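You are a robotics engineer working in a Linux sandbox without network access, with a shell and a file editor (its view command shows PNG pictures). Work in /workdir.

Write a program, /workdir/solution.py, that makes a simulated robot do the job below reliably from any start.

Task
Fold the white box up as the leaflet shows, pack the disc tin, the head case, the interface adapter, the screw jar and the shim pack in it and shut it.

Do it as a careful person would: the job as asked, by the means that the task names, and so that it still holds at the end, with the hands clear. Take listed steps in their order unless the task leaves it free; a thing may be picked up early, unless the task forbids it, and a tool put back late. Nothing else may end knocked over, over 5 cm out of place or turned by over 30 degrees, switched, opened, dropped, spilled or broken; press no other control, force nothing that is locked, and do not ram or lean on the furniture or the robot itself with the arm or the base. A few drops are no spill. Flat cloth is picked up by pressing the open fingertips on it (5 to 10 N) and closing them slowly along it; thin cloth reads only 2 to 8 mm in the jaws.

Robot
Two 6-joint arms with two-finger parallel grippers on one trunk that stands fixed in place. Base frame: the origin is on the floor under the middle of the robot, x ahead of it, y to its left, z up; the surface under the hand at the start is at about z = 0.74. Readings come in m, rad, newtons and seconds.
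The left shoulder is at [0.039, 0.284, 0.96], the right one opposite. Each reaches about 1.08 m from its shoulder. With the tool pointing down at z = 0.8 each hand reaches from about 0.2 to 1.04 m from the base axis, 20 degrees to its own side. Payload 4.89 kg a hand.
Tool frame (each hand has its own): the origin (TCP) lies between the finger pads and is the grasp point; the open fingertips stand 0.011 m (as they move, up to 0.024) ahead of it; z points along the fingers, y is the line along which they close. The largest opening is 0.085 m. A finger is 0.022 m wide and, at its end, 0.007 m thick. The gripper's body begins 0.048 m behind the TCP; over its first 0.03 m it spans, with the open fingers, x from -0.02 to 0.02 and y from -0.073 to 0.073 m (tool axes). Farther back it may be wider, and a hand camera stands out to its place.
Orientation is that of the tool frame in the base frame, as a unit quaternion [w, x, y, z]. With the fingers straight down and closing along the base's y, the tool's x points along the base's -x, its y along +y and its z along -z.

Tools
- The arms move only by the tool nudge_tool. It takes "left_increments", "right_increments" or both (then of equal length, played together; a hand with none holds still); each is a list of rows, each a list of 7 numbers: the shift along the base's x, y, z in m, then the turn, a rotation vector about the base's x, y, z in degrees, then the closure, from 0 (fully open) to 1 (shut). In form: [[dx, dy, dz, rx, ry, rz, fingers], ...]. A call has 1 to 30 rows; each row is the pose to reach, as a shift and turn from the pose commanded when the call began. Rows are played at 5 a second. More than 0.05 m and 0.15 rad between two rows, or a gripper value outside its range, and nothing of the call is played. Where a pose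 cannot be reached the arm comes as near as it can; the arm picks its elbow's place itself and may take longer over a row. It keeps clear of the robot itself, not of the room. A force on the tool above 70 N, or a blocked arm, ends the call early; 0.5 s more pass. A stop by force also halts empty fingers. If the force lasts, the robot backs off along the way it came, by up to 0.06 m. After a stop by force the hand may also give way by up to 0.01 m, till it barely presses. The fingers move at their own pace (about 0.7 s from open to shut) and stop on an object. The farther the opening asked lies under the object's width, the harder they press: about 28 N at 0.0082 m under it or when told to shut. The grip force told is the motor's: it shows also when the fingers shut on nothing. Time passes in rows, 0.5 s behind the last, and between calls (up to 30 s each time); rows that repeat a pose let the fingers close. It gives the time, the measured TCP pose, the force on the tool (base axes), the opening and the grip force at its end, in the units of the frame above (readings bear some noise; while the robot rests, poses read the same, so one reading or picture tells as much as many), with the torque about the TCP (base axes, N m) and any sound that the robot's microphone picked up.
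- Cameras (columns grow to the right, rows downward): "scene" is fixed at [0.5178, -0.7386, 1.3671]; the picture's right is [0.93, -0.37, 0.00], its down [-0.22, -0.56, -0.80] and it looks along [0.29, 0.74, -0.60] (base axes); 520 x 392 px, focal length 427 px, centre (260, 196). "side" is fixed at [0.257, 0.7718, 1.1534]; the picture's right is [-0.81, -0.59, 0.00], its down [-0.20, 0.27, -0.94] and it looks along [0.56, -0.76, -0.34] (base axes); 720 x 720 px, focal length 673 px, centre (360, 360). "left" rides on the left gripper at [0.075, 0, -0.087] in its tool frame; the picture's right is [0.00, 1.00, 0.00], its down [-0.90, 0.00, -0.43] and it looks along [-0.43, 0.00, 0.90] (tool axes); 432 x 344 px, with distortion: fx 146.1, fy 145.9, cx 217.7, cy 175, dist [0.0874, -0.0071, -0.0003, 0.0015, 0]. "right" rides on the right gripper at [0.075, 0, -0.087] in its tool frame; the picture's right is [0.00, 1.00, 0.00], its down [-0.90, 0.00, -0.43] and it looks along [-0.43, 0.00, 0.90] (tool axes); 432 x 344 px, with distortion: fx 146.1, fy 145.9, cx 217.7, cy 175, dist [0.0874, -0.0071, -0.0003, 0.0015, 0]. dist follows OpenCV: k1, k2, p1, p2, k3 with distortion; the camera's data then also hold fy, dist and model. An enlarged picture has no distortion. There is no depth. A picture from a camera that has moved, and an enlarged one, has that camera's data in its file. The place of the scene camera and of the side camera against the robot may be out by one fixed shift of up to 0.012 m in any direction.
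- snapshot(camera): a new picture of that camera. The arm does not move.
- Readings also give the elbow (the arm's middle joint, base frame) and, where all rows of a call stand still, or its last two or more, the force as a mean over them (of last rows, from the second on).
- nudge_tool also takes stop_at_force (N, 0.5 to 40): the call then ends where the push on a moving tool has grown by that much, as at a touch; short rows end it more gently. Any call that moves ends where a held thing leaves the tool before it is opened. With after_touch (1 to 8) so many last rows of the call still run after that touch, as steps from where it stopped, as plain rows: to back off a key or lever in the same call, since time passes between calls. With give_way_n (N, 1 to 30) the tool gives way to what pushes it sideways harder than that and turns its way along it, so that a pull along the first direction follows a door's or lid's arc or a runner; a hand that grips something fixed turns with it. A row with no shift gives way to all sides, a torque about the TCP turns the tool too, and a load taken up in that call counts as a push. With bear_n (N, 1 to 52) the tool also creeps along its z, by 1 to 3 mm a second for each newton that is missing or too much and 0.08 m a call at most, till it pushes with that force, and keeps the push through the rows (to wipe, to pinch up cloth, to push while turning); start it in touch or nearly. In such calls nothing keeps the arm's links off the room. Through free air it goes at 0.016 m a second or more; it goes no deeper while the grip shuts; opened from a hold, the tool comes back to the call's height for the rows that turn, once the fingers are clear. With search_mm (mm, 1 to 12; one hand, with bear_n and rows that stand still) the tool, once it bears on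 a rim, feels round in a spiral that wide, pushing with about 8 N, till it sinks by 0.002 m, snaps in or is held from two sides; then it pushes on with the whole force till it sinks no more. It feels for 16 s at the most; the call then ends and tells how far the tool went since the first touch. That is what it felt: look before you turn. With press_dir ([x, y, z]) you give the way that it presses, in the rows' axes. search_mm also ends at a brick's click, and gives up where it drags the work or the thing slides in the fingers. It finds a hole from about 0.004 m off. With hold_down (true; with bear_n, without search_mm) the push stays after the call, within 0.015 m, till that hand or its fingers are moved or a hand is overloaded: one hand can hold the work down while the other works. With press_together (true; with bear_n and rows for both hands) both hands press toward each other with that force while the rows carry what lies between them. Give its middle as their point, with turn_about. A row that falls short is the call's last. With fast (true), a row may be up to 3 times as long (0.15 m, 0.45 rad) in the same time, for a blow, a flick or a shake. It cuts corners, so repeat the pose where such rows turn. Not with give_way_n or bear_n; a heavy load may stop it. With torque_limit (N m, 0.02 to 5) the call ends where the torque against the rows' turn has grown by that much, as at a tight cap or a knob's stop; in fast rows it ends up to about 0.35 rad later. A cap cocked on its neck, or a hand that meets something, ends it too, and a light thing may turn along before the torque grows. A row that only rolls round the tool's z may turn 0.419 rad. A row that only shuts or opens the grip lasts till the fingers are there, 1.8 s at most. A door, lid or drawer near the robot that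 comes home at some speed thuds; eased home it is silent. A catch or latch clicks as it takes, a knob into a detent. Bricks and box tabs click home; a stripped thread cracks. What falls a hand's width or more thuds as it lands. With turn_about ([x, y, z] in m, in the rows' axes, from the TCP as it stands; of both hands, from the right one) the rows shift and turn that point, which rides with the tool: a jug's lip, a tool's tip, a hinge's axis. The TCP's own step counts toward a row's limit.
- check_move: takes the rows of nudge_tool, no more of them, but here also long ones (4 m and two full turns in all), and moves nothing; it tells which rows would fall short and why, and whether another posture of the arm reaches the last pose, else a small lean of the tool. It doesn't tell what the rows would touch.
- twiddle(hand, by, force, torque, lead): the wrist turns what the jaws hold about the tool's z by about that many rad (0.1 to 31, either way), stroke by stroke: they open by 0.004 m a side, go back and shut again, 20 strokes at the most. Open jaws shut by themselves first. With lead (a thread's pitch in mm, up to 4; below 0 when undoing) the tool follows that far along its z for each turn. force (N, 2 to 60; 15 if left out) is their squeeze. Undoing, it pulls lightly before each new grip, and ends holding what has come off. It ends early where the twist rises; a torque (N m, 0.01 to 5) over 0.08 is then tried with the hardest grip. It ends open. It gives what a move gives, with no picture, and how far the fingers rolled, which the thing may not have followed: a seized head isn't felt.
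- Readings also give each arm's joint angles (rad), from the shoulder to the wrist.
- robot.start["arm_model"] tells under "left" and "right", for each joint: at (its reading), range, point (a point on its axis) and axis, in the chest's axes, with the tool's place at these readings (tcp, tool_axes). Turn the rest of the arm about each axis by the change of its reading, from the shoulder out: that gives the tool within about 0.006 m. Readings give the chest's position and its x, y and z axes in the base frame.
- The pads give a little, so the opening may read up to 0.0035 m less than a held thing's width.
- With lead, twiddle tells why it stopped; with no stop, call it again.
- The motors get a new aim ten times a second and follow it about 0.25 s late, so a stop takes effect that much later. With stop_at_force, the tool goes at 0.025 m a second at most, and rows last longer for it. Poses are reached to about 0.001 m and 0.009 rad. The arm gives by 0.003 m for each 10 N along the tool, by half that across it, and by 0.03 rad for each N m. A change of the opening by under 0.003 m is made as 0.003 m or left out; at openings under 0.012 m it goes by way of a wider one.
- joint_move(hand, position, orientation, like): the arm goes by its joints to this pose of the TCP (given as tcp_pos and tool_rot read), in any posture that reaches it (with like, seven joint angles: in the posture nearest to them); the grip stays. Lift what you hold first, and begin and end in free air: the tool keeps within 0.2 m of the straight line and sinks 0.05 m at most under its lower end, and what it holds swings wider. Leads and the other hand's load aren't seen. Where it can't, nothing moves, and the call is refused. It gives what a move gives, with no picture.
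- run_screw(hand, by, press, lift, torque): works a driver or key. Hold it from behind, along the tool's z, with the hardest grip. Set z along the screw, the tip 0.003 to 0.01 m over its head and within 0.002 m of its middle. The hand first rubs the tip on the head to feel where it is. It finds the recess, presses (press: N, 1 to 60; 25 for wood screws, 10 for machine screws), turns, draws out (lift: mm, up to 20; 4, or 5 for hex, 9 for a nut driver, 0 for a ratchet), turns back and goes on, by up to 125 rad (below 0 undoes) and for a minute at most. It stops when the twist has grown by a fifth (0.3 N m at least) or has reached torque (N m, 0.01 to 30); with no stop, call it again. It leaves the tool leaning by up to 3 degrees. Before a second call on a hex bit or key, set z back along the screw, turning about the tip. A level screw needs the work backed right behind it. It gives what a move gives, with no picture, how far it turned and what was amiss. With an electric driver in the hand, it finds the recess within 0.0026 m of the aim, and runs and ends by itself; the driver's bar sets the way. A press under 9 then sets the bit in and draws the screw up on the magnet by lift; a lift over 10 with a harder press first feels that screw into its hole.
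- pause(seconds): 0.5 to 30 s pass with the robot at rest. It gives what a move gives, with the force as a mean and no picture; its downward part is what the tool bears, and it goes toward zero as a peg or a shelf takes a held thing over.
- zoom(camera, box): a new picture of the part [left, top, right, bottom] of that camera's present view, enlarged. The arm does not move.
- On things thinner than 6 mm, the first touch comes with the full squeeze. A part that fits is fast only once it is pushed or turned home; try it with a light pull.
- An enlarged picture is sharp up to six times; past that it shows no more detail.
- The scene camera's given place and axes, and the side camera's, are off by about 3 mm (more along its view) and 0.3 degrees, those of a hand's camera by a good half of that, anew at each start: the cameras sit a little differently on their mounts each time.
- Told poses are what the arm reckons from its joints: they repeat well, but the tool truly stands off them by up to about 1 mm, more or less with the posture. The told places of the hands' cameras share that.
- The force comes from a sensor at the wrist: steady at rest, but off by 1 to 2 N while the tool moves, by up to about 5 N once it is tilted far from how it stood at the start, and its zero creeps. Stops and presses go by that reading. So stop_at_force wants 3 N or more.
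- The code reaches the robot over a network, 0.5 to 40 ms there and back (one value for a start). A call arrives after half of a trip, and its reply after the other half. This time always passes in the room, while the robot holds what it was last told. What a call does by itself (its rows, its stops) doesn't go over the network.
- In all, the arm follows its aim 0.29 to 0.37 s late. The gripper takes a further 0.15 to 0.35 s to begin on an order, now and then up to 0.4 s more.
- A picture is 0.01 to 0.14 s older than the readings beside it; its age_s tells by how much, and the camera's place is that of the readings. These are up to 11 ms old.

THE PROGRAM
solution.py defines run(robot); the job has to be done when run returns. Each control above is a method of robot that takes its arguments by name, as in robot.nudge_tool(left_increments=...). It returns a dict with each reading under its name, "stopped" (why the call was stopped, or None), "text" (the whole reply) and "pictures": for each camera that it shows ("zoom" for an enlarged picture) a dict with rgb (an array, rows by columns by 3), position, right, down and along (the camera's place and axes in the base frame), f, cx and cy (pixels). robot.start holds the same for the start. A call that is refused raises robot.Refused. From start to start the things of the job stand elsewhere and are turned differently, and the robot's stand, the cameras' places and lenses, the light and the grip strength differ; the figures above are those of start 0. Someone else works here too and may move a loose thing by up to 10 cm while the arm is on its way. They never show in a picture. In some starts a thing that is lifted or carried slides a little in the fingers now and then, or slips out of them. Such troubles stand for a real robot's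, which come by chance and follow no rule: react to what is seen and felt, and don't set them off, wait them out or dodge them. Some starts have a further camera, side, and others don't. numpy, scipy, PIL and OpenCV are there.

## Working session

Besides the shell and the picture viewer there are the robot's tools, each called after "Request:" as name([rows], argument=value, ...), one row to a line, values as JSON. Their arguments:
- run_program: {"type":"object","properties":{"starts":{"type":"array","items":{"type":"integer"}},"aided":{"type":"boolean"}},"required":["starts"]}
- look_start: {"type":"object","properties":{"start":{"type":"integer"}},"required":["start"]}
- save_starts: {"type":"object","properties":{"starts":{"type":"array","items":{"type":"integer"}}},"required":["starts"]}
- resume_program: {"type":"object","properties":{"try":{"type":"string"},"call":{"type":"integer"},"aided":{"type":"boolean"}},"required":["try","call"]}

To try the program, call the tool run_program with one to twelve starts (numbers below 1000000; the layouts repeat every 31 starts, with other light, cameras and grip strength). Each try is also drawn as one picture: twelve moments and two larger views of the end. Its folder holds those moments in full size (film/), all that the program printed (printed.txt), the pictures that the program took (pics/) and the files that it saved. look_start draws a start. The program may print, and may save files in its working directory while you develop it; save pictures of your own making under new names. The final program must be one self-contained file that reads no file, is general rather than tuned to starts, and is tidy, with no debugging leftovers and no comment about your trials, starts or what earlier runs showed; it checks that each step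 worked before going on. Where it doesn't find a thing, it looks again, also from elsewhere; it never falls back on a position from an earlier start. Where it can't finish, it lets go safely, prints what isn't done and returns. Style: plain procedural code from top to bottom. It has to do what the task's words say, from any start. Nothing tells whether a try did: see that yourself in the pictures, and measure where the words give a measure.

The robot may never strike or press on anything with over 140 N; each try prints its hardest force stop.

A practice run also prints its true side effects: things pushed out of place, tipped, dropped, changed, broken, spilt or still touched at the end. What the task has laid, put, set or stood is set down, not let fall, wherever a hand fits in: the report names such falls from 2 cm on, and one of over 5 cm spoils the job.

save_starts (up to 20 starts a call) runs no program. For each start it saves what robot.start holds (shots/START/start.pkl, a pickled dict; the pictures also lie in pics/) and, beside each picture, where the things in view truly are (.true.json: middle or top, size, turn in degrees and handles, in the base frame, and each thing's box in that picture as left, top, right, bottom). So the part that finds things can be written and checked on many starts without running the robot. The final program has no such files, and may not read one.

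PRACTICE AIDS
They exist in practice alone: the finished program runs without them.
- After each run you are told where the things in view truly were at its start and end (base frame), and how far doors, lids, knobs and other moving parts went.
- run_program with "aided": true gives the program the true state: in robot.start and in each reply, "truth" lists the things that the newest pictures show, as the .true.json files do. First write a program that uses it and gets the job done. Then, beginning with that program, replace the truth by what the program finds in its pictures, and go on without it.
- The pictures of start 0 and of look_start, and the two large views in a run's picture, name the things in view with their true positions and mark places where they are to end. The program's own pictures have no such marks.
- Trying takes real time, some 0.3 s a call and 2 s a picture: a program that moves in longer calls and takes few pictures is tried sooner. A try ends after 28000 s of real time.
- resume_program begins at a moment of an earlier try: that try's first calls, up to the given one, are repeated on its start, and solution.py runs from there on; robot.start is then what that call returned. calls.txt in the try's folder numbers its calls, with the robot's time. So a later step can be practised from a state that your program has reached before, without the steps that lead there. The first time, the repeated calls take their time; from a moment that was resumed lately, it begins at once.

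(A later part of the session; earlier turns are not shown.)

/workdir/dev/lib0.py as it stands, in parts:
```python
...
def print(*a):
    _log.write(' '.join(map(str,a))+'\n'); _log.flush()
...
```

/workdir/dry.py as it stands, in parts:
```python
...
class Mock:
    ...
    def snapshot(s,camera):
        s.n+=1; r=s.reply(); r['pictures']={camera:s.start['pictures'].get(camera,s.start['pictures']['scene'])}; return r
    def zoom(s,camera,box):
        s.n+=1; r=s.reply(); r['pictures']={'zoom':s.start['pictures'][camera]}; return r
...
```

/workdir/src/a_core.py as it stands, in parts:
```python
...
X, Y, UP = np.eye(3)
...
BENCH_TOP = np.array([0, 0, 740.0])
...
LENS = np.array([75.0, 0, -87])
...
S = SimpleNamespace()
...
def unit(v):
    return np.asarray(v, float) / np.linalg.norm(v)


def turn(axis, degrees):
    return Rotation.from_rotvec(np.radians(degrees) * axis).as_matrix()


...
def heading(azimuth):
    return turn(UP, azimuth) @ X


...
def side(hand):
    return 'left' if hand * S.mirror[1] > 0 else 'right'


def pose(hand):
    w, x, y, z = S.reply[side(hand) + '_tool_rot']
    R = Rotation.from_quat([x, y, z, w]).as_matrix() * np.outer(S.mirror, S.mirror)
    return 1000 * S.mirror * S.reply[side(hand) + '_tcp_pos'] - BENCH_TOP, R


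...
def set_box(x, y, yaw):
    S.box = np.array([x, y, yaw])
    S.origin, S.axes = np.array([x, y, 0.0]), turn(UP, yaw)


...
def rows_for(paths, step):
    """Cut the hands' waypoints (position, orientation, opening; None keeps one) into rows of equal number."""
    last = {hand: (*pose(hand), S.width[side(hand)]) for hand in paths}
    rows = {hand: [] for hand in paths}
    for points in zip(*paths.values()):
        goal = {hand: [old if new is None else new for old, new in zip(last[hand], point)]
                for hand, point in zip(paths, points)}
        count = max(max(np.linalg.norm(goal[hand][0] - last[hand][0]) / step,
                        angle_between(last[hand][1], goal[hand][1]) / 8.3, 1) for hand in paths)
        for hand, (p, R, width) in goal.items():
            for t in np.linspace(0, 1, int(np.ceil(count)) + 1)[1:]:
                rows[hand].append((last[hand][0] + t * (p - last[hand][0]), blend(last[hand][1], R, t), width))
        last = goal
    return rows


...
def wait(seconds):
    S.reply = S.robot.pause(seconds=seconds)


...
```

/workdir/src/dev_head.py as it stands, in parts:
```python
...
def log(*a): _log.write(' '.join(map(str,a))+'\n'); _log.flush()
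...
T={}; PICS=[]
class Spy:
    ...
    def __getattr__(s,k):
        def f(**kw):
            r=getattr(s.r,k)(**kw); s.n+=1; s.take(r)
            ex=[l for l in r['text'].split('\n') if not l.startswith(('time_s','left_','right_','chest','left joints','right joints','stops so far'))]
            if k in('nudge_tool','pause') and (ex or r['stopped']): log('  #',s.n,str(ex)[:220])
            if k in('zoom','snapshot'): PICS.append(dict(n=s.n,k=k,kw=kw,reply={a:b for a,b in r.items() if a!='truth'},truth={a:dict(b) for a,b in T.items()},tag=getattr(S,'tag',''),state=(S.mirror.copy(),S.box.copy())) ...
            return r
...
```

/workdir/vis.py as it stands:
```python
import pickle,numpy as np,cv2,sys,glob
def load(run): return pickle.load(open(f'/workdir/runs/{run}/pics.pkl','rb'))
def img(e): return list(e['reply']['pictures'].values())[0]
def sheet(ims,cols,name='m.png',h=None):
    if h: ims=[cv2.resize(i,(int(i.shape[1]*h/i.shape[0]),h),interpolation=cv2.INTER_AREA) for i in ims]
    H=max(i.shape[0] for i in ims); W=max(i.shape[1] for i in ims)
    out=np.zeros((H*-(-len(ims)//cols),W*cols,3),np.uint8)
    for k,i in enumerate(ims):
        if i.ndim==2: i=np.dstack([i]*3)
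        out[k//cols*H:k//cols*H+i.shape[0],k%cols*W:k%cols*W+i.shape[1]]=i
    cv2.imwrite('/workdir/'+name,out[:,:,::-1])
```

```bash
cd /workdir; cat > src/b_vision.py <<'E'


# ---------------------------------------------------------------- pictures

def as_view(hand, data):
    """A picture of a hand's camera: its colours, and its calibrated camera in the work frame."""
    tool = pose(hand)[1]
    twist = Rotation.from_rotvec(tool @ S.mount[hand][3:] / 1000).as_matrix()
    rgb = np.asarray(data['rgb'], np.float32)
    logs = np.log(cv2.GaussianBlur(rgb, (0, 0), 1.0) + 8)
    return SimpleNamespace(
        hand=hand, tool=tool, planes=np.dstack([logs[..., 0] - logs[..., 1], logs[..., 2] - logs[..., 1], rgb.mean(2)]),
        place=1000 * S.mirror * data['position'] - BENCH_TOP + tool @ S.mount[hand][:3],
        axes=S.mirror * [data['right'], data['down'], data['along']] @ twist.T,
        focal=np.array([data['f'], data.get('fy', data['f'])]), centre=np.array([data['cx'], data['cy']]),
        dist=data.get('dist') or np.zeros(5), size=np.array(rgb.shape[1::-1]))


def project(view, P):
    d = (P - view.place) @ view.axes.T
    x, y = d[..., 0] / np.maximum(d[..., 2], 1), d[..., 1] / np.maximum(d[..., 2], 1)
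    k1, k2, p1, p2, _ = view.dist
    r2 = np.minimum(x * x + y * y, 6)
    k = 1 + k1 * r2 + k2 * r2 ** 2
    return view.centre + view.focal * np.stack([x * k + 2 * p1 * x * y + p2 * (r2 + 2 * x * x),
                                                y * k + 2 * p2 * x * y + p1 * (r2 + 2 * y * y)], -1)


def sample(view, P):
    """Redness, blueness (both against the bench's) and brightness at points; NaN where they are out of sight."""
    pixels = project(view, P).reshape(-1, P.shape[-2], 2).astype(np.float32) - 0.5
    values = cv2.remap(view.planes, pixels[..., 0], pixels[..., 1], cv2.INTER_LINEAR,
                       borderValue=(np.nan,) * 3).reshape(P.shape)
    ray = (P - view.place) @ view.tool
    values[ray[..., 0] < -0.55 * ray[..., 2]] = np.nan
    return values - [*S.bench_colour[side(view.hand)], 0]


def look(hand, spots, radius):
    """Enlarged pictures of the squares around some spots."""
    wait(0.5)
    whole = as_view(hand, S.robot.snapshot(camera=side(hand))['pictures'][side(hand)])
    views = []
    for spot in spots:
        pixels = project(whole, spot + radius * np.array([X + Y, X - Y, Y - X, -X - Y]))
        low, high = np.clip(pixels.min(0), 0, whole.size), np.clip(pixels.max(0), 0, whole.size)
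        if min(high - low) > 16:
            reply = S.robot.zoom(camera=side(hand), box=[int(v) for v in (*low, *high)])
            views.append(as_view(hand, reply['pictures']['zoom']))
    return views


def grid(x0, x1, y0, y1, cell, z):
    xs, ys = np.meshgrid(np.arange(x0, x1, cell), np.arange(y0, y1, cell), indexing='ij')
    return np.dstack([xs, ys, np.full(xs.shape, z)]).astype(float)


def is_bench(colours):
    return np.hypot(colours[..., 0], colours[..., 1]) < 0.085


def is_grey(colours):
    return np.hypot(colours[..., 0] + 0.13, colours[..., 1] - 0.135) < 0.095


def disc(radius):
    return cv2.getStructuringElement(cv2.MORPH_ELLIPSE, (2 * int(radius) + 1,) * 2)


def clearance(taken, cell):
    """Each cell's distance from the nearest taken one."""
    return cell * cv2.distanceTransform((~taken).astype(np.uint8), cv2.DIST_L2, 5)


def trace(view, points, normals, reach):
    """Where something pale ends near each point, along its normal. Returns which were found, and where."""
    offsets = np.arange(-reach - 2, reach + 2.01, 0.25)
    across = np.cross(normals, UP)[:, None, None] * np.linspace(-2, 2, 5)[:, None, None]
    colours = sample(view, points[:, None, None] + across + normals[:, None, None] * offsets[:, None]).mean(1)
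    light = np.nan_to_num(colours[..., 2], nan=1)
    inner, outer = light[:, :-16], light[:, 16:]
    drop = np.where(is_grey(colours[:, :-16]) & (outer > 0.25 * inner), light[:, 5:-11] - light[:, 11:-5], 0)
    best = drop.argmax(1)
    rows = np.arange(len(points))
    weights = np.maximum(drop - 0.5 * drop.max(1, keepdims=True), 0) * (abs(np.arange(drop.shape[1]) - best[:, None]) < 9)
    edge = (weights @ offsets[8:-8]) / (weights.sum(1) + 1e-9)
    found = (np.isfinite(colours).all((1, 2)) & (outer[rows, best] < 0.87 * inner[rows, best])
             & (drop[rows, best] > 0.05 * inner[rows, best]) & (abs(edge) < reach - 0.7))
    return found, points + normals * edge[:, None]


# ---------------------------------------------------------------- finding the box

HALF_BLANK = np.array([(0, -177), (30, -177), (31, -180), (64, -180), (65, -177), (81.5, -177), (84, -132.5),
                       (123, -132.5), (132.7, -114), (134.7, -75), (134.7, 75), (132.7, 108), (123, 128), (82, 130),
                       (98, 140), (120, 174), (120, 246), (82, 261), (76, 267), (65, 307), (0, 307)])
BLANK = np.vstack([HALF_BLANK, HALF_BLANK[-2:0:-1] * [-1, 1]])
FRONT_EDGES = [((3, -177), (25, -177)), ((35, -180), (60, -180)), ((81.7, -173), (83.7, -137))]
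SIDE_EDGES = [((94, -132.5), (119, -132.5)), ((132.7, -110), (132.7, -80)), ((134.7, -70), (134.7, 70)),
              ((132.7, 80), (132.7, 104))]
LID_EDGES = [((120, 180), (120, 242)), ((116, 247.6), (88, 258.6)), ((74.6, 272), (66, 303)), ((60, 307), (3, 307))]


def edge_points(edges):
    """Points and outward normals along straight edges of the box and along their mirror images."""
    points, normals = [], []
    for a, b in np.array(edges, float):
        along = np.linspace(a, b, int(np.linalg.norm(b - a) / 6) + 2)
        for flip in (np.array([1, 1]), np.array([-1, 1])):
            points += [(*(flip * p), 0) for p in along]
            normals += [(*(flip * unit([b[1] - a[1], a[0] - b[0]])), 0)] * len(along)
    return np.array(points), np.array(normals)


def fit_box(views, edges, reach=10, calibrate=False):
    """Correct the box's place by some edges that lie on the bench. Returns whether they were seen and fit.

    With views from several rolls of the wrists, the cameras' places on the hands can be corrected too.
    """
    points, normals = edge_points(edges)
    for width in (reach, 4, 3):
        seen = []
        for view in views:
            P, N = S.origin + points @ S.axes.T, normals @ S.axes.T
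            P[:, 2] = np.where(((view.place - P) * N).sum(1) > 0, 0, 3)
            found, where = trace(view, P, N, width)
            seen.append((view, where[found], points[found], normals[found]))
        if sum(len(where) for _, where, _, _ in seen) < 25:
            return False

        def misfit(q):
            mounts = {F: q[3:9], B: q[9:]} if calibrate else {F: np.zeros(6), B: np.zeros(6)}
            errors = []
            for view, where, point, normal in seen:
                ray = where - view.place
                ray = ray + np.cross(view.tool @ mounts[view.hand][3:] / 1000, ray)
                place = view.place + view.tool @ mounts[view.hand][:3]
                where = place + ray * (where[:, 2:] - place[2]) / ray[:, 2:]
                errors.append((((where - [q[0], q[1], 0]) @ turn(UP, q[2]) - point) * normal).sum(1))
            return np.concatenate(errors + [0.05 * (q[:3] - S.box), 0.5 * q[3:]])

        fit = least_squares(misfit, np.r_[S.box, np.zeros(12 * calibrate)], loss='soft_l1', f_scale=0.5)
        set_box(*fit.x[:3])
    good = abs(fit.fun[:-len(fit.x)]) < 1.5
    spread = abs(np.concatenate([normal for _, _, _, normal in seen])[good]).sum(0)
    if good.mean() < 0.6 or min(spread[:2]) < 8:
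        return False
    if calibrate:
        S.mount = {F: S.mount[F] + fit.x[3:9], B: S.mount[B] + fit.x[9:]}
    S.fit = fit, seen
    return True
E
cat > t_outline.py <<'E'
from vis import *
import time
src=open('src/a_core.py').read()+open('src/b_vision.py').read(); exec(src)
np.set_printoptions(precision=2,suppress=True,linewidth=200)
def views(P,tag,kind='zoom'):
    out=[]
    for e in P:
        if e['tag']==tag and e['k']==kind:
            S.reply=e['reply']; out.append(as_view(1 if e['kw']['camera']=='left' else -1,img(e)))
    return out
def setup(P):
    S.mirror=np.ones(3); S.mount={F:np.zeros(6),B:np.zeros(6)}; S.bench_colour={'left':(0,0),'right':(0,0)}
    for v in views(P,'survey','snapshot'):
        c=sample(v,grid(620,900,*sorted([0,550*v.hand]),8,0)).reshape(-1,3); c=c[np.isfinite(c[:,0])]
        c=c[c[:,0]-c[:,1]>np.percentile(c[:,0]-c[:,1],80)-0.1]; S.bench_colour[side(v.hand)]=np.median(c[:,:2],0)
if __name__=='__main__':
  R={}
  for run in sorted(glob.glob('runs/038*')):
    P=load(run[5:]); setup(P); b=P[0]['truth']['white box']; set_box(b['centre'][0]*1000+3,b['centre'][1]*1000-2,b['yaw']+0.5)
    E=FRONT_EDGES+SIDE_EDGES+LID_EDGES
    ok=fit_box(views(P,'survey'),E); b0=S.box.copy(); t=time.time()
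    ok2=fit_box(views(P,'cal'),E,calibrate=True); fit,seen=S.fit; r=fit.fun[:-15]
    print(run,ok,ok2,b['centre'],b['yaw'],b0,S.box,S.mount[F],S.mount[B],len(r),np.median(abs(r)).round(2),round(time.time()-t,1))
    fit_box(views(P,'survey'),E); print('   survey again',S.box)
    pts=np.concatenate([s[2] for s in seen]); out=np.concatenate([s[1][:,2] for s in seen])
    for p,e,z in zip(pts,r,out):
        for k,(a,c) in enumerate(np.array(E)):
            q=np.array([abs(p[0]),p[1]]); t=(q-a)@(c-a)/((c-a)@(c-a))
            if -0.01<t<1.01 and np.linalg.norm(a+t*(c-a)-q)<0.01: R.setdefault(k,[]).append((t,e,z))
  for k in sorted(R):
    v=np.array(R[k]); print(E[k],len(v),'start %.2f end %.2f'%(np.median(v[v[:,0]<.35,1]),np.median(v[v[:,0]>.65,1])),'z0 %.2f z3 %.2f'%(np.median(v[v[:,2]==0,1]),np.median(v[v[:,2]==3,1])))
E
python3 t_outline.py 2>&1 | grep -v Warn
```

```text
Traceback (most recent call last):
  File "/workdir/t_outline.py", line 19, in <module>
    P=load(run[5:]); setup(P); b=P[0]['truth']['white box']; set_box(b['centre'][0]*1000+3,b['centre'][1]*1000-2,b['yaw']+0.5)
                     ~~~~~^^^
  File "/workdir/t_outline.py", line 13, in setup
    for v in views(P,'survey','snapshot'):
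             ~~~~~^^^^^^^^^^^^^^^^^^^^^^^
  File "/workdir/t_outline.py", line 9, in views
    S.reply=e['reply']; out.append(as_view(1 if e['kw']['camera']=='left' else -1,img(e)))
                                   ~~~~~~~^^^^^^^^^^^^^^^^^^^^^^^^^^^^^^^^^^^^^^^^^^^^^^^
  File "<string>", line 215, in as_view
  File "<string>", line 114, in pose
KeyError: 'right_tool_rot'
```

```bash
cd /workdir; python3 - <<'E'
from vis import *
P=load('038_start4')
for e in P[:2]: print(e['reply'].keys(), e['reply']['text'][:300], {k:(v if k!='rgb' else v.dtype) for k,v in img(e).items()})
E
```

```text
dict_keys(['stopped', 'text', 'taken', 'pictures']) taken {'position': array([ 0.6597, -0.2096,  1.2399]), 'right': array([-0.0016,  1.    , -0.0023]), 'down': array([0.8354, 0.0026, 0.5496]), 'along': array([ 0.5496, -0.0011, -0.8354]), 'f': 146.1, 'cx': 217.7, 'cy': 175.0, 'fy': 145.9, 'dist': array([ 0.0874, -0.0071, -0.0003,  0.0015,  0.    ]), 'model': 'radial', 'age_s': 0.099, 'rgb': dtype('uint8')}
dict_keys(['stopped', 'text', '2.68 times; it has an f, cx and cy of its own', 'pictures']) 2.68 times; it has an f, cx and cy of its own {'position': array([ 0.6597, -0.2096,  1.2399]), 'right': array([-0.0016,  1.    , -0.0023]), 'down': array([0.8354, 0.0026, 0.5496]), 'along': array([ 0.5496, -0.0011, -0.8354]), 'f': 390.9, 'cx': 119.3, 'cy': 427.0, 'age_s': 0.086, 'rgb': dtype('uint8')}
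```

```bash
cd /workdir; sed -i "s|dist=data.get('dist') or np.zeros(5)|dist=data.get('dist', np.zeros(5))|" src/b_vision.py
sed -i "s|reply={a:b for a,b in r.items() if a!='truth'}|reply={a:b for a,b in {**S.reply,**r}.items() if a!='truth'}|" src/dev_head.py
python3 - <<'E'
s=open('t_outline.py').read()
s=s.replace("S.reply=e['reply'];","""S.reply=e['reply']; c=e['kw']['camera']; d=img(e)
            if c+'_tool_rot' not in S.reply:
                a=np.radians(25.5); R=np.array([d['right'],d['down'],d['along']]).T@np.array([[0,1,0],[-np.cos(a),0,-np.sin(a)],[-np.sin(a),0,np.cos(a)]]); q=Rotation.from_matrix(R).as_quat()
                S.reply[c+'_tool_rot']=[q[3],*q[:3]]; S.reply[c+'_tcp_pos']=d['position']-R@LENS/1000
           """)
open('t_outline.py','w').write(s)
E
python3 t_outline.py 2>&1 | grep -v Warn
```

```text
  return _methods._mean(a, axis=axis, dtype=dtype,
  ret = ret.dtype.type(ret / rcount)
runs/038_start12 True True [0.786, -0.057, 0.741] -31.0 [786.82 -55.36 -30.73] [785.59 -57.06 -30.73] [ 1.82 -1.62 -0.72 -1.61 -0.35 -1.02] [-0.78 -0.52  2.23 -0.27  1.22  2.38] 556 0.21 1.4
   survey again [785.36 -55.98 -30.86]
runs/038_start19 True True [0.773, 0.017, 0.741] -38.0 [774.66  18.75 -36.36] [773.35  18.52 -36.24] [  0.4   -0.26   0.76   0.21   3.15 -21.5 ] [ -0.83  -1.84   1.57   0.02   0.43 -15.27] 399 0.25 1.6
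   survey again [773.78  19.57 -36.77]
runs/038_start21 True True [0.82, -0.089, 0.741] 19.0 [819.98 -88.66  19.06] [818.83 -87.79  19.17] [-0.43  0.12 -1.15  0.02  3.12 -3.43] [ 3.21 -1.31  0.94 -4.28 -4.57  1.41] 708 0.22 1.5
   survey again [818.69 -88.27  19.13]
runs/038_start27 True True [0.727, 0.172, 0.741] -152.0 [ 728.6   175.35 -152.57] [ 729.79  171.01 -154.13] [ 0.67 -2.19  2.09 -2.31 -0.48 18.11] [ 1.67 -1.26  1.61  0.71  0.07 28.98] 394 0.19 1.4
   survey again [ 725.72  174.6  -153.97]
runs/038_start30 True True [0.764, -0.063, 0.741] 151.0 [763.89 -60.95 150.98] [763.77 -63.8  149.54] [ 0.69 -1.29 -2.78 -0.96  0.02 16.06] [ 1.33 -0.46  0.47 -3.56  2.09 25.42] 401 0.15 1.4
   survey again [764.83 -63.14 150.04]
runs/038_start4 True True [0.804, 0.019, 0.741] 10.0 [803.84  22.5   10.14] [804.45  21.49  11.54] [ -1.08  -0.35   1.7    1.35   2.57 -15.13] [ -0.37  -1.18   3.03  -0.79   0.92 -11.3 ] 604 0.21 1.4
   survey again [805.21  21.68  10.87]
((3, -177), (25, -177)) 19 start -0.12 end 0.17 z0 nan z3 -0.11
((35, -180), (60, -180)) 49 start 0.07 end 0.28 z0 nan z3 0.24
((81.7, -173), (83.7, -137)) 150 start -0.36 end -0.20 z0 -0.17 z3 -0.53
((94, -132.5), (119, -132.5)) 114 start 0.41 end 0.32 z0 nan z3 0.34
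((132.7, -110), (132.7, -80)) 220 start 0.06 end 0.00 z0 nan z3 0.04
((134.7, -70), (134.7, 70)) 1624 start -0.04 end -0.13 z0 nan z3 -0.07
((132.7, 80), (132.7, 104)) 343 start -0.17 end -0.28 z0 nan z3 -0.20
((120, 180), (120, 242)) 243 start 0.80 end 0.42 z0 1.49 z3 0.61
((116, 247.6), (88, 258.6)) 162 start 0.07 end 0.08 z0 nan z3 0.09
((74.6, 272), (66, 303)) 36 start -0.20 end 0.49 z0 nan z3 0.38
((60, 307), (3, 307)) 102 start 0.16 end 0.26 z0 nan z3 0.24
```

```bash
cd /workdir; python3 - <<'E'
s=open('src/b_vision.py').read()
s=s.replace("""            return np.concatenate(errors + [0.05 * (q[:3] - S.box), 0.5 * q[3:]])

        fit = least_squares(misfit, np.r_[S.box, np.zeros(12 * calibrate)], loss='soft_l1', f_scale=0.5)
        set_box(*fit.x[:3])
    good = abs(fit.fun[:-len(fit.x)]) < 1.5
""","""            return np.concatenate(errors)

        def cost(q):
            errors = misfit(q)
            return np.r_[0.25 * errors / np.sqrt(1 + abs(errors) / 0.5), 0.02 * (q[:3] - S.box), 0.5 * q[3:]]

        fit = least_squares(cost, np.r_[S.box, np.zeros(12 * calibrate)], ftol=1e-4)
        set_box(*fit.x[:3])
    good = abs(misfit(fit.x)) < 1.5
""")
s=s.replace("S.fit = fit, seen","S.fit = misfit(fit.x), seen")
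s=s.replace("((120, 180), (120, 242))","((120.6, 180), (120.6, 242))").replace("((94, -132.5), (119, -132.5))","((94, -132.8), (119, -132.8))").replace("((60, 307), (3, 307))","((60, 307.2), (3, 307.2))").replace("((81.7, -173), (83.7, -137))","((81.4, -173), (83.5, -137))")
open('src/b_vision.py','w').write(s)
s=open('t_outline.py').read().replace("fit,seen=S.fit; r=fit.fun[:-15]","r,seen=S.fit")
open('t_outline.py','w').write(s)
E
python3 t_outline.py 2>&1 | grep -v -e Warn -e _methods -e 'ret ='
```

```text
runs/038_start12 True True [0.786, -0.057, 0.741] -31.0 [786.95 -55.36 -30.79] [785.73 -56.85 -30.62] [ 1.38 -0.91 -0.65  0.09  0.33 -0.25] [-0.35 -0.38  1.57 -0.33  0.    0.28] 565 0.3 1.4
   survey again [785.89 -55.75 -30.87]
runs/038_start19 True True [0.773, 0.017, 0.741] -38.0 [774.86  18.37 -36.47] [773.76  16.16 -37.68] [ 1.17 -0.39  0.64  0.02  0.63 -0.06] [-0.49 -0.26  0.16  0.36 -0.08 -0.1 ] 553 0.2 1.4
   survey again [774.38  18.15 -36.69]
runs/038_start21 True True [0.82, -0.089, 0.741] 19.0 [820.08 -88.69  18.94] [818.77 -88.09  19.  ] [ 0.46  0.13 -1.14 -0.02  0.28 -0.51] [ 1.69  0.27  0.92 -0.57  0.32  0.65] 732 0.24 1.4
   survey again [819.15 -88.47  19.08]
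runs/038_start27 True True [0.727, 0.172, 0.741] -152.0 [ 728.62  175.36 -152.57] [ 727.94  171.11 -152.46] [0.47 0.15 1.03 0.44 0.16 0.01] [ 0.86 -1.04  1.3   0.2   0.22  0.27] 570 0.26 1.5
   survey again [ 727.54  174.52 -152.45]
runs/038_start30 True True [0.764, -0.063, 0.741] 151.0 [763.95 -60.87 150.95] [764.18 -61.73 150.82] [ 0.39 -0.75 -1.67  0.02  0.24  0.42] [ 0.32 -0.1   0.48 -0.16  0.18  0.08] 558 0.44 1.3
   survey again [763.12 -62.1  150.92]
runs/038_start4 True True [0.804, 0.019, 0.741] 10.0 [803.87  22.35  10.21] [804.75  19.05  10.75] [-0.3  -0.71  1.14  0.04 -0.02 -0.2 ] [-0.84  0.06  0.95 -0.03 -0.13 -0.25] 576 0.32 1.3
   survey again [804.16  22.39  10.17]
((3, -177), (25, -177)) 41 start 0.21 end 0.20 z0 nan z3 0.21
((35, -180), (60, -180)) 65 start 0.26 end 0.02 z0 nan z3 0.08
((81.4, -173), (83.5, -137)) 230 start -0.11 end -0.03 z0 0.08 z3 -0.19
((94, -132.8), (119, -132.8)) 155 start 0.04 end 0.04 z0 nan z3 0.03
((132.7, -110), (132.7, -80)) 260 start 0.02 end 0.01 z0 nan z3 0.02
((134.7, -70), (134.7, 70)) 1694 start -0.02 end -0.12 z0 nan z3 -0.07
((132.7, 80), (132.7, 104)) 406 start -0.04 end -0.05 z0 nan z3 -0.04
((120.6, 180), (120.6, 242)) 339 start 0.92 end 0.76 z0 1.08 z3 0.75
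((116, 247.6), (88, 258.6)) 152 start 0.19 end 0.01 z0 nan z3 0.12
((74.6, 272), (66, 303)) 98 start 0.55 end 0.06 z0 nan z3 0.24
((60, 307.2), (3, 307.2)) 114 start 0.25 end 0.39 z0 nan z3 0.34
```

```bash
cd /workdir; cat > t2.py <<'E'
from t_outline import *
ims=[]
for run in('038_start4','038_start19','038_start27'):
    P=load(run); setup(P); b=P[0]['truth']['white box']; set_box(b['centre'][0]*1000,b['centre'][1]*1000,b['yaw'])
    E=FRONT_EDGES+SIDE_EDGES+LID_EDGES; vs=views(P,'survey'); fit_box(vs,E); r,seen=S.fit; print(S.box,b['centre'],b['yaw'])
    G=grid(-150,150,-200,330,0.8,3); W=S.origin+G@S.axes.T
    for h in(F,B):
        im=np.zeros(G.shape[:2]); 
        for v in vs:
            if v.hand==h: l=sample(v,W)[...,2]; im=np.where(np.isfinite(l),l,im)
        im=np.dstack([im]*3).astype(np.uint8).copy()
        cv2.polylines(im,[np.round(((BLANK+[150,200])/0.8)[:,::-1]).astype(np.int32)],True,(255,0,0),1)
        for v,w,p,n in seen:
            if v.hand==h:
                for q in (w-S.origin)@S.axes: cv2.circle(im,(int((q[1]+200)/.8),int((q[0]+150)/.8)),2,(0,255,0),-1)
        ims.append(im)
sheet(ims,2)
E
python3 t2.py
```

```text
[803.87  22.35  10.21] [0.804, 0.019, 0.741] 10.0
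[774.8   18.39 -36.48] [0.773, 0.017, 0.741] -38.0
[ 728.62  175.35 -152.57] [0.727, 0.172, 0.741] -152.0
```

View /workdir/m.png

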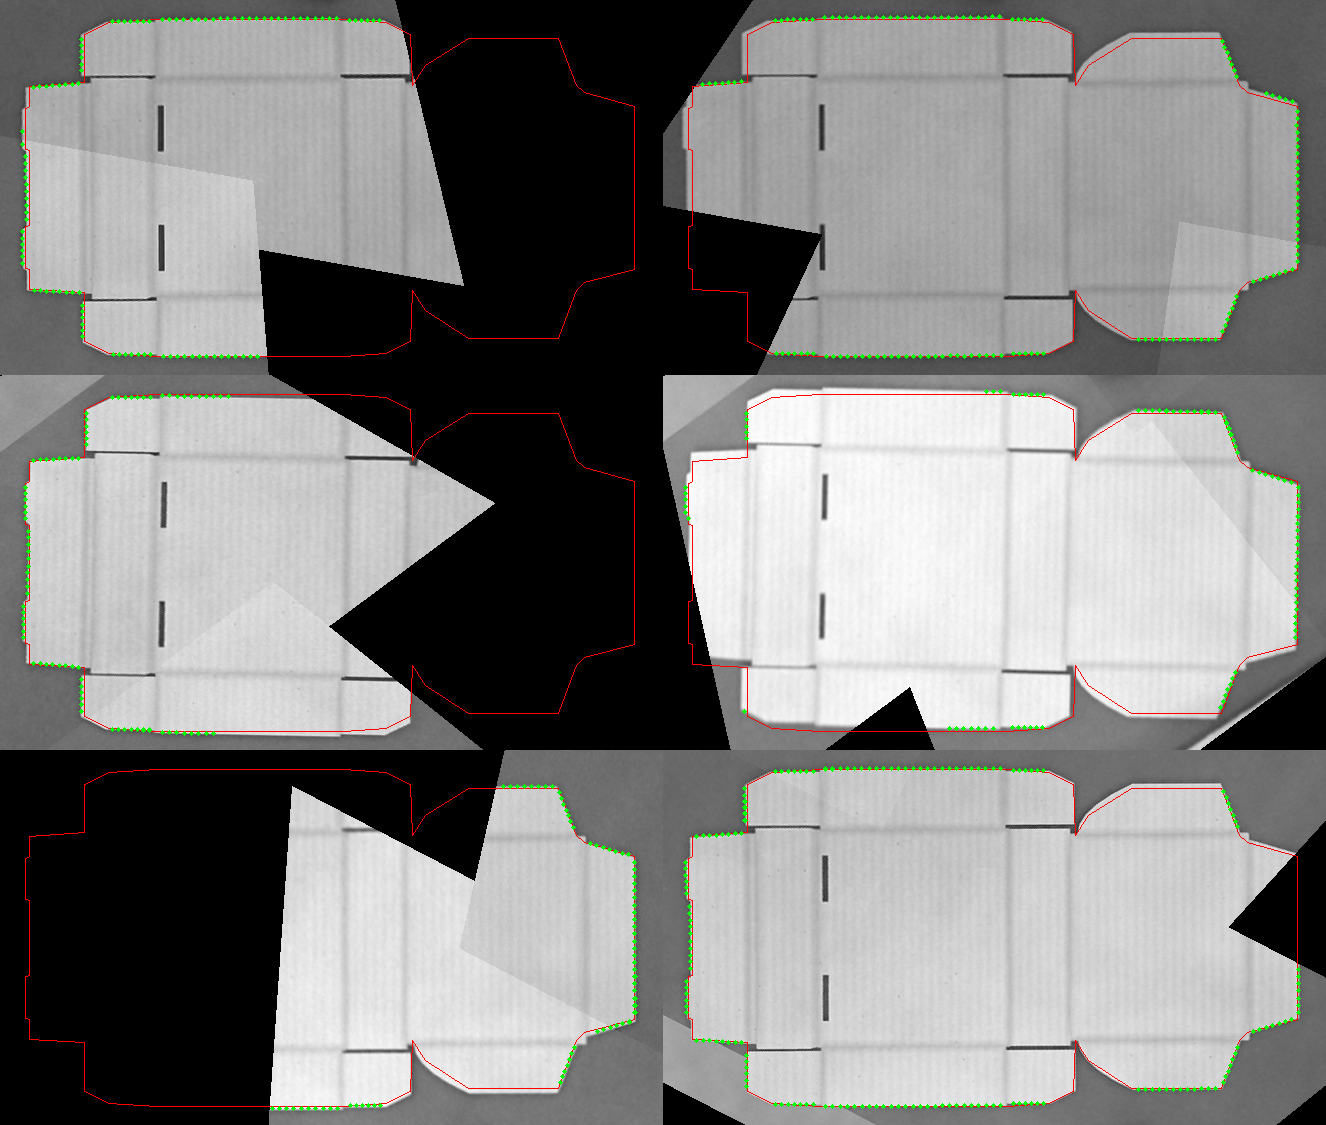

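```bash
cd /workdir; python3 - <<'E'
s=open('src/b_vision.py').read()
a=s.index("def as_view"); b=s.index("def project")
s=s[:a]+'''def as_view(hand, data):
    """A picture of a hand's camera: its colours, and the camera's data in the work frame."""
    rgb = np.asarray(data['rgb'], np.float32)
    logs = np.log(cv2.GaussianBlur(rgb, (0, 0), 1.0) + 8)
    light = (rgb.mean(2) / 255) ** 2.2
    view = SimpleNamespace(
        side=side(hand), tool=pose(hand)[1], size=np.array(rgb.shape[1::-1]),
        planes=np.dstack([logs[..., 0] - logs[..., 1], logs[..., 2] - logs[..., 1], light]),
        told_place=1000 * S.mirror * data['position'] - BENCH_TOP,
        told_axes=S.mirror * [data['right'], data['down'], data['along']],
        focal=np.array([data['f'], data.get('fy', data['f'])]), centre=np.array([data['cx'], data['cy']]),
        dist=data.get('dist', np.zeros(5)))
    apply_mount(view)
    return view


def apply_mount(view):
    """Correct a view's camera by what is known of its shift (mm) and twist (mrad) on the hand."""
    shift, twist = S.mount[view.side].reshape(2, 3) @ view.tool.T
    view.place = view.told_place + shift
    view.axes = view.told_axes @ Rotation.from_rotvec(twist / 1000).as_matrix().T


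'''+s[b:]
s=s.replace("S.bench_colour[side(view.hand)]","S.bench_colour[view.side]")
s=s.replace("(outer > 0.25 * inner)","(outer > 0.05 * inner)").replace("outer[rows, best] < 0.87 * inner","outer[rows, best] < 0.75 * inner").replace("drop[rows, best] > 0.05 * inner","drop[rows, best] > 0.1 * inner")
a=s.index("def fit_box")
s=s[:a]+'''def edge_errors(change, sightings):
    """How far the sighted edges lie off the box's, after a change of the box's place and of the two mounts."""
    box, errors = S.box + change[:3], []
    for view, where, points, normals in sightings:
        shift, twist = (change[3:9] if view.side == 'left' else change[9:]).reshape(2, 3) @ view.tool.T
        place, ray = view.place + shift, where - view.place
        ray = ray + np.cross(twist / 1000, ray)
        where = place + ray * (where[:, 2:] - place[2]) / ray[:, 2:]
        errors.append((((where - [box[0], box[1], 0]) @ turn(UP, box[2]) - points) * normals).sum(1))
    return np.concatenate(errors)


def fit_box(views, edges, reach=10, calibrate=False):
    """Correct the box's place by edges that lie on the bench. Returns whether enough of them were seen and fit.

    Views from several poses of both hands can correct the cameras' mounts as well.
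    """
    points, normals = edge_points(edges)
    free = 15 if calibrate else 3
    for width in (reach, 7, 5):
        sightings = []
        for view in views:
            apply_mount(view)
            P, N = S.origin + points @ S.axes.T, normals @ S.axes.T
            P[:, 2] = np.where(((view.place - P) * N).sum(1) > 0, 0, 3)
            found, where = trace(view, P, N, width)
            sightings.append((view, where[found], points[found], normals[found]))
        if sum(len(sighting[1]) for sighting in sightings) < 25:
            return False
        mounts = np.r_[S.mount['left'], S.mount['right']]

        def cost(q):
            change = np.r_[q, np.zeros(15 - free)]
            errors = edge_errors(change, sightings)
            return np.r_[0.25 * errors / np.sqrt(1 + abs(errors) / 0.5), 0.02 * q[:3], 0.45 * (mounts + change[3:])]

        change = np.r_[least_squares(cost, np.zeros(free), ftol=1e-4).x, np.zeros(15 - free)]
        good = abs(edge_errors(change, sightings)) < 1.5
        S.fit = edge_errors(change, sightings), sightings
        set_box(*(S.box + change[:3]))
        S.mount = dict(zip(('left', 'right'), (mounts + change[3:]).reshape(2, 6)))
    support = abs(np.concatenate([sighting[3] for sighting in sightings])[good]).sum(0)
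    return good.mean() > 0.6 and min(support[:2]) > 8
'''
s=s.replace("((120.6, 180), (120.6, 242))","((122, 180), (122, 242))")
open('src/b_vision.py','w').write(s)
s=open('t_outline.py').read().replace("S.mount={F:np.zeros(6),B:np.zeros(6)}","S.mount={'left':np.zeros(6),'right':np.zeros(6)}").replace("550*v.hand","550*(1 if v.side=='left' else -1)").replace("side(v.hand)","v.side").replace("S.mount[F],S.mount[B]","S.mount['right'],S.mount['left']").replace("ok=fit_box(views(P,'survey'),E)","ok=fit_box(views(P,'survey'),E,calibrate=True)")
open('t_outline.py','w').write(s)
E
python3 t_outline.py 2>&1 | grep -v -e Warn -e _methods -e 'ret ='
```

```text
runs/038_start12 True True [0.786, -0.057, 0.741] -31.0 [786.87 -55.39 -30.71] [785.73 -56.83 -30.72] [ 1.83 -0.87 -1.34  0.64  0.55  0.16] [-0.37 -0.32  2.5   0.73  0.11  0.23] 688 0.17 1.3
   survey again [785.39 -56.06 -30.93]
runs/038_start19 True True [0.773, 0.017, 0.741] -38.0 [774.28  18.33 -37.65] [773.32  16.93 -37.63] [ 1.44 -0.25  1.43 -0.17  0.63 -0.99] [-1.03 -2.03  1.44  0.61 -0.33 -0.05] 727 0.6 1.4
   survey again [773.97  16.86 -37.38]
runs/038_start21 True True [0.82, -0.089, 0.741] 19.0 [820.33 -88.56  18.85] [818.85 -88.09  18.81] [ 0.44  0.13 -1.33  0.19  0.36 -0.25] [ 2.03  0.19  0.92 -0.68  0.49  0.69] 769 0.17 1.3
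   survey again [819.11 -88.47  19.1 ]
runs/038_start27 True True [0.727, 0.172, 0.741] -152.0 [ 727.61  175.05 -152.34] [ 727.37  172.16 -152.44] [ 0.17 -0.81  1.33  0.65  0.05  0.72] [ 1.33 -1.33  1.83  0.73  0.43  0.28] 741 0.48 1.4
   survey again [ 727.04  173.75 -152.41]
runs/038_start30 True True [0.764, -0.063, 0.741] 151.0 [766.45 -61.87 150.83] [763.74 -61.92 150.94] [ 0.59 -0.9  -2.68  0.2   0.12  0.45] [ 2.29  1.28  1.72 -0.49  0.85  0.76] 751 0.51 1.4
   survey again [763.32 -62.36 150.75]
runs/038_start4 True True [0.804, 0.019, 0.741] 10.0 [803.33  21.11  10.41] [804.39  19.76  10.58] [-0.03 -0.9   1.98  0.34  0.09 -0.09] [-0.49 -0.88  2.65  0.46  0.05 -0.84] 806 0.26 1.4
   survey again [803.76  20.29  10.4 ]
((3, -177), (25, -177)) 50 start 0.04 end 0.40 z0 nan z3 0.12
((35, -180), (60, -180)) 77 start 0.53 end 0.49 z0 nan z3 0.53
((81.4, -173), (83.5, -137)) 264 start -0.15 end -0.02 z0 0.03 z3 -0.18
((94, -132.8), (119, -132.8)) 212 start 0.56 end 0.56 z0 nan z3 0.55
((132.7, -110), (132.7, -80)) 318 start 0.05 end -0.02 z0 nan z3 0.01
((134.7, -70), (134.7, 70)) 2035 start -0.10 end -0.03 z0 nan z3 -0.06
((132.7, 80), (132.7, 104)) 500 start 0.09 end 0.16 z0 nan z3 0.13
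((122, 180), (122, 242)) 509 start 0.26 end -0.02 z0 -0.09 z3 0.22
((116, 247.6), (88, 258.6)) 211 start 0.24 end 0.19 z0 nan z3 0.24
((74.6, 272), (66, 303)) 161 start 1.17 end 0.83 z0 nan z3 1.03
((60, 307.2), (3, 307.2)) 145 start 0.43 end 0.45 z0 nan z3 0.45
```

```bash
cd /workdir; python3 - <<'E'
s=open('src/b_vision.py').read()
s=s.replace("((35, -180), (60, -180))","((35, -180.3), (60, -180.3))").replace("((94, -132.8), (119, -132.8))","((94, -133.2), (119, -133.2))").replace("((74.6, 272), (66, 303))","((75.5, 272), (66.7, 303))").replace("((60, 307.2), (3, 307.2))","((60, 307.5), (3, 307.5))")
s=s.replace("(120, 174), (120, 246), (82, 261), (76, 267), (65, 307), (0, 307)","(122, 176), (122, 246), (82, 261), (77, 267), (65, 307.5), (0, 307.5)")
s+='''

# ---------------------------------------------------------------- surveying the bench

CELL = 4
MAP = grid(500, 1200, -640, 640, CELL, 0)


def map_index(P):
    cells = np.round((np.asarray(P)[..., :2] - MAP[0, 0, :2]) / CELL).astype(int)
    return tuple(np.moveaxis(np.clip(cells, 0, np.array(MAP.shape[:2]) - 1), -1, 0))


def footprint(outline):
    """The map's cells inside an outline that is given in the work frame."""
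    corners = np.round((outline[:, :2] - MAP[0, 0, :2]) / CELL)[:, ::-1].astype(np.int32)
    return cv2.fillPoly(np.zeros(MAP.shape[:2], np.uint8), [corners], 1) > 0


def blank_outline(box):
    return box[:2] + BLANK @ turn(UP, box[2])[:2, :2].T


def learn_bench_colour(views):
    """The bench is the brownest thing that covers much of the view."""
    for name in {view.side for view in views}:
        S.bench_colour[name] = np.zeros(2)
        colours = np.concatenate([sample(view, MAP[30:110, 40:-40]).reshape(-1, 3) for view in views if view.side == name])
        colours = colours[np.isfinite(colours[:, 0]), :2]
        brown = colours[:, 0] - colours[:, 1]
        S.bench_colour[name] = np.median(colours[abs(brown - np.percentile(brown, 75)) < 0.08], 0)


def bench_edge(views):
    """The bench's near edge as the line x = slope * y + offset."""
    strip, points = grid(480, 720, -480, 480, 2, 0)[:, ::5], []
    for view in views:
        colours = sample(view, strip)
        inside = cv2.blur(is_bench(colours).astype(np.float32), (1, 6))
        outside = cv2.blur((colours[..., 1] - colours[..., 0] > 0.13).astype(np.float32), (1, 6))
        step = inside[6:] + outside[:-6]
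        points += [strip[row + 3, column, :2] - [1, 0] for column, row in enumerate(step.argmax(0))
                   if step[row, column] > 1.6 and inside[:row, column].max(initial=0) < 0.6]
    if len(points) < 20:
        return None
    x, y = np.transpose(points)
    near = abs(x - np.median(x)) < 25
    for limit in (10, 5, 3):
        line = np.polyfit(y[near], x[near], 1)
        near = abs(x - np.polyval(line, y)) < limit
    return line


def match_blank(pale):
    """The place and turn at which the blank's outline fits a map of pale (1) and brown (-1) cells best."""
    best, size = (-np.inf,), 86
    padded = np.pad(pale.astype(np.float32), size)
    for yaw in range(-180, 180, 2):
        corners = np.round(size + blank_outline(np.array([0, 0, yaw])) / CELL)[:, ::-1].astype(np.int32)
        inside = cv2.fillPoly(np.zeros((2 * size + 1,) * 2, np.float32), [corners], 1)
        scores = cv2.matchTemplate(padded, inside - 2 * (cv2.dilate(inside, disc(4)) - inside), cv2.TM_CCORR)
        cell = np.unravel_index(scores.argmax(), scores.shape)
        best = max(best, (scores[cell], *MAP[cell][:2], yaw))
    return best[1:]


def map_bench(views):
    """Find the bench's edge, the blank and the free bench in the views. Returns whether it did."""
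    learn_bench_colour(views)
    colours = np.array([sample(view, MAP) for view in views])
    bench, grey = is_bench(colours).any(0), is_grey(colours).any(0)
    S.edge = bench_edge(views)
    if S.edge is None:
        return False
    set_box(*match_blank((1.0 * grey - bench) * (MAP[..., 0] > np.polyval(S.edge, MAP[..., 1]))))
    if not fit_box(views, FRONT_EDGES + SIDE_EDGES + LID_EDGES, 14, calibrate=True):
        return False
    S.edge = bench_edge(views)
    bench |= clearance(footprint(blank_outline(S.box)), CELL) < 8
    bench &= MAP[..., 0] > np.polyval(S.edge, MAP[..., 1])
    S.bench = cv2.morphologyEx(bench.astype(np.uint8), cv2.MORPH_CLOSE, disc(1)) > 0
    return True


# ---------------------------------------------------------------- finding the parts

def part(name, size, level, colour, place, tilt, grips):
    return SimpleNamespace(name=name, size=size, level=level, colour=colour, place=place, tilt=tilt, grips=grips)


# size: length, width, height; level: the middle height of its coloured body; colour: a test on redness and
# blueness; place and tilt: where it goes in the box and how far the tool leans there, to clear the lid and the
# front wall; grips: whether the jaws may close along (0) or across (90) it there; round parts have none.
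PARTS = [
    part('screw jar', (32, 32, 21), 17, lambda r, b: (r < -0.35) & (b < 0.05) & (b > r), (-47, 30), 25, ()),
    part('shim pack', (42, 24, 16), 8, lambda r, b: (r > 0.22) & (b > -0.15) & (b < 0.02 + 0.45 * r), (0, 30), 25, (90,)),
    part('interface adapter', (46, 32, 16), 8, lambda r, b: (r < -0.15) & (b > 0.31), (47, 28), 25, (90,)),
    part('disc tin', (53, 53, 17), 17, None, (-36, -24), 15, ()),
    part('head case', (48, 36, 18), 15, lambda r, b: (r > 0.08) & (b > 0.13) & (b > 0.55 * r), (38, -30), 15, (0,)),
]


def coloured_blobs(thing, view, cells, colours):
    """Blobs of a part's colour and about its size, as (misfit, x, y, yaw)."""
    mask = cv2.morphologyEx(thing.colour(colours[..., 0], colours[..., 1]).astype(np.uint8), cv2.MORPH_OPEN, disc(1))
    hidden = clearance(np.isnan(colours[..., 0]), 1) < 3
    blobs = []
    for contour in cv2.findContours(cv2.morphologyEx(mask, cv2.MORPH_CLOSE, disc(8)), cv2.RETR_EXTERNAL,
                                    cv2.CHAIN_APPROX_NONE)[0]:
        columns, rows = contour[:, 0].T
        (x, y), sides, yaw = cv2.minAreaRect(cells[rows, columns, :2].astype(np.float32))
        excess = np.sort(sides)[::-1] + 1 - thing.size[:2]
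        slope = np.hypot(*(view.place[:2] - [x, y])) / view.place[2]
        if excess.min() > -7 and excess.max() < 7 + 16 * slope and not hidden[rows, columns].any():
            blobs.append((abs(excess).sum() + 10 * slope, x, y, yaw + 90 * (sides[1] > sides[0])))
    return blobs


def grey_discs(thing, view, cells, colours):
    """Grey discs of the tin's size, as (misfit, x, y, yaw)."""
    radius = thing.size[0] / 2
    core, ring = np.pad(disc(radius - 4), 14), disc(radius + 10) - np.pad(disc(radius + 4), 6)
    grey = is_grey(colours).astype(np.float32)
    around = np.where(is_bench(colours), 0, np.float32(1))
    scores = cv2.filter2D(grey, -1, core / core.sum()) - cv2.filter2D(around, -1, ring / ring.sum())
    cell = np.unravel_index(scores.argmax(), scores.shape)
    if scores[cell] < 0.55:
        return []
    centre = cells[cell]
    normals = np.array([heading(azimuth) for azimuth in range(0, 360, 10)])
    for _ in range(2):
        found, where = trace(view, centre + radius * normals, normals, 7)
        found &= (normals @ (view.place - centre) < 0.1 * view.place[2])
        if found.sum() < 10:
            return []
        centre = np.r_[least_squares(lambda c: np.hypot(*(where[found, :2] - c).T) - radius, centre[:2],
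                                     loss='soft_l1', f_scale=0.5).x, centre[2]]
    errors = abs(np.hypot(*(where[found] - centre)[:, :2].T) - radius)
    return [(20 * (1 - scores[cell]), *centre[:2], 0)] if np.median(errors) < 1.2 else []


def find_part(thing, views, floor=0):
    """The part's x, y and yaw in the view that shows it best, or None."""
    found = []
    for view in views:
        corners = (np.array([[0, 0], [1, 0], [0, 1], [1, 1]]) * view.size - view.centre) / view.focal
        rays = np.c_[corners, np.ones(4)] @ view.axes
        ends = view.place[:2] + rays[:, :2] * view.place[2] / np.maximum(-rays[:, 2:], 0.3)
        low, high = np.maximum(ends.min(0), MAP[0, 0, :2]), np.minimum(ends.max(0), MAP[-1, -1, :2])
        if min(high - low) > 40:
            cells = grid(low[0], high[0], low[1], high[1], 1, floor + thing.level)
            found += (coloured_blobs if thing.colour else grey_discs)(thing, view, cells, sample(view, cells))
    bench = clearance(S.bench, CELL)
    found = [blob for blob in found if bench[map_index(blob[1:3])] < 45]
    return np.array(min(found)[1:]) if found else None
'''
open('src/b_vision.py','w').write(s)
E
cat > t3.py <<'E'
from t_outline import *
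ims=[]
for run in sorted(glob.glob('runs/038*')):
    P=load(run[5:]); setup(P); vs=views(P,'survey'); t=time.time(); ok=map_bench(vs); tr=P[0]['truth']; b=tr['white box']
    print(run,ok,S.box,b['centre'],b['yaw'],'edge',np.degrees(S.edge[0]).round(2),S.edge[1].round(1),round(time.time()-t,1)); ims.append((S.bench*255).astype(np.uint8))
    res=[]
    for th in PARTS:
        t=time.time(); a=find_part(th,vs); res.append((a,time.time()-t))
    fit_box(views(P,'cal'),FRONT_EDGES+SIDE_EDGES+LID_EDGES,calibrate=True)
    for th,(a,dt) in zip(PARTS,res):
        c=find_part(th,views(P,th.name)); T=P[-1]['truth'][th.name]; q=np.r_[np.array(T['centre'][:2])*1000,T['yaw']]
        def err(a):
            if a is None: return None
            d=a-q; d[2]=(d[2]+90)%180-90 if th.grips else 0; return d.round(1)
        print('   ',th.name[:9],err(a),err(c),round(dt,1))
sheet(ims,3)
E
python3 t3.py 2>&1 | grep -v -e Warn -e _methods -e 'ret ='
```

```text
runs/038_start12 True [786.92 -55.35 -30.72] [0.786, -0.057, 0.741] -31.0 edge -0.23 580.8 0.6
    screw jar [2.1 1.2 0. ] [ 1.1 -0.3  0. ] 0.1
    shim pack [ 2.   0.6 -0.1] [ 0.8 -0.4 -0.1] 0.1
    interface [ 0.4  3.6 -0.4] [-0.6  2.5 -0.4] 0.1
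    disc tin [-0.3  1.5  0. ] [-0.2  0.4  0. ] 0.2
    head case [1.4 1.8 0.2] [ 0.9 -0.2  0. ] 0.1
runs/038_start19 True [774.3   18.33 -37.66] [0.773, 0.017, 0.741] -38.0 edge 0.07 581.4 0.5
    screw jar [0.8 1.  0. ] [ 0.8 -0.4  0. ] 0.1
    shim pack [2.6 0.5 0.1] [ 1.7 -0.7  0.7] 0.1
    interface [ 5.9  0.7 -0.2] None 0.1
    disc tin [1.1 1.8 0. ] [-0.4  1.   0. ] 0.2
    head case [ 1.3  1.6 -0.1] [0.  0.2 0.1] 0.1
runs/038_start21 True [820.31 -88.52  18.84] [0.82, -0.089, 0.741] 19.0 edge 0.0 581.0 0.5
    screw jar [0.6 0.4 0. ] [0.  0.8 0. ] 0.1
    shim pack [ 0.9  0.3 -0.6] [ 0.6  0.1 -0.5] 0.1
    interface [ 2.9 -1.6  0.4] [ 3. -1. -0.] 0.1
    disc tin [ 0.2 -0.4  0. ] [-0.9  0.7  0. ] 0.2
    head case [ 0.8  0.4 -0.3] [-0.2  1.  -0.6] 0.1
runs/038_start27 True [ 727.65  175.06 -152.33] [0.727, 0.172, 0.741] -152.0 edge 0.1 580.4 0.4
    screw jar [-0.1  3.   0. ] [0.3 0.5 0. ] 0.1
    shim pack [-0.6  2.5 -0.4] [-0.1  0.6  0. ] 0.1
    interface [ 2.6 -0.3  0.8] [ 1.7 -0.8  0.6] 0.1
    disc tin [1.1 2.5 0. ] [0.3 0.5 0. ] 0.2
    head case None None 0.1
runs/038_start30 True [766.44 -61.96 150.86] [0.764, -0.063, 0.741] 151.0 edge -0.11 582.7 0.5
    screw jar [2.4 0.5 0. ] [-0.5  0.1  0. ] 0.1
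    shim pack [3.4 0.8 1. ] [ 0.5 -0.   1. ] 0.1
    interface [ 5.3 -0.  -0.6] [ 1.7 -0.3 -0. ] 0.1
    disc tin [0.6 0.9 0. ] [0.  2.4 0. ] 0.2
    head case [1.7 1.9 0.4] [ 0.7  2.2 -0.1] 0.1
runs/038_start4 True [803.34  21.1   10.41] [0.804, 0.019, 0.741] 10.0 edge -0.14 579.5 0.5
    screw jar [-1.   2.1  0. ] [ 0.1 -0.2  0. ] 0.1
    shim pack [ 0.4  0.6 -0.4] [ 1.3 -0.5  0. ] 0.1
    interface None None 0.1
    disc tin [-0.9  1.1  0. ] [0. 0. 0.] 0.2
    head case [-1.1  0.4  0.3] [ 0.3  0.1 -0.3] 0.1
```

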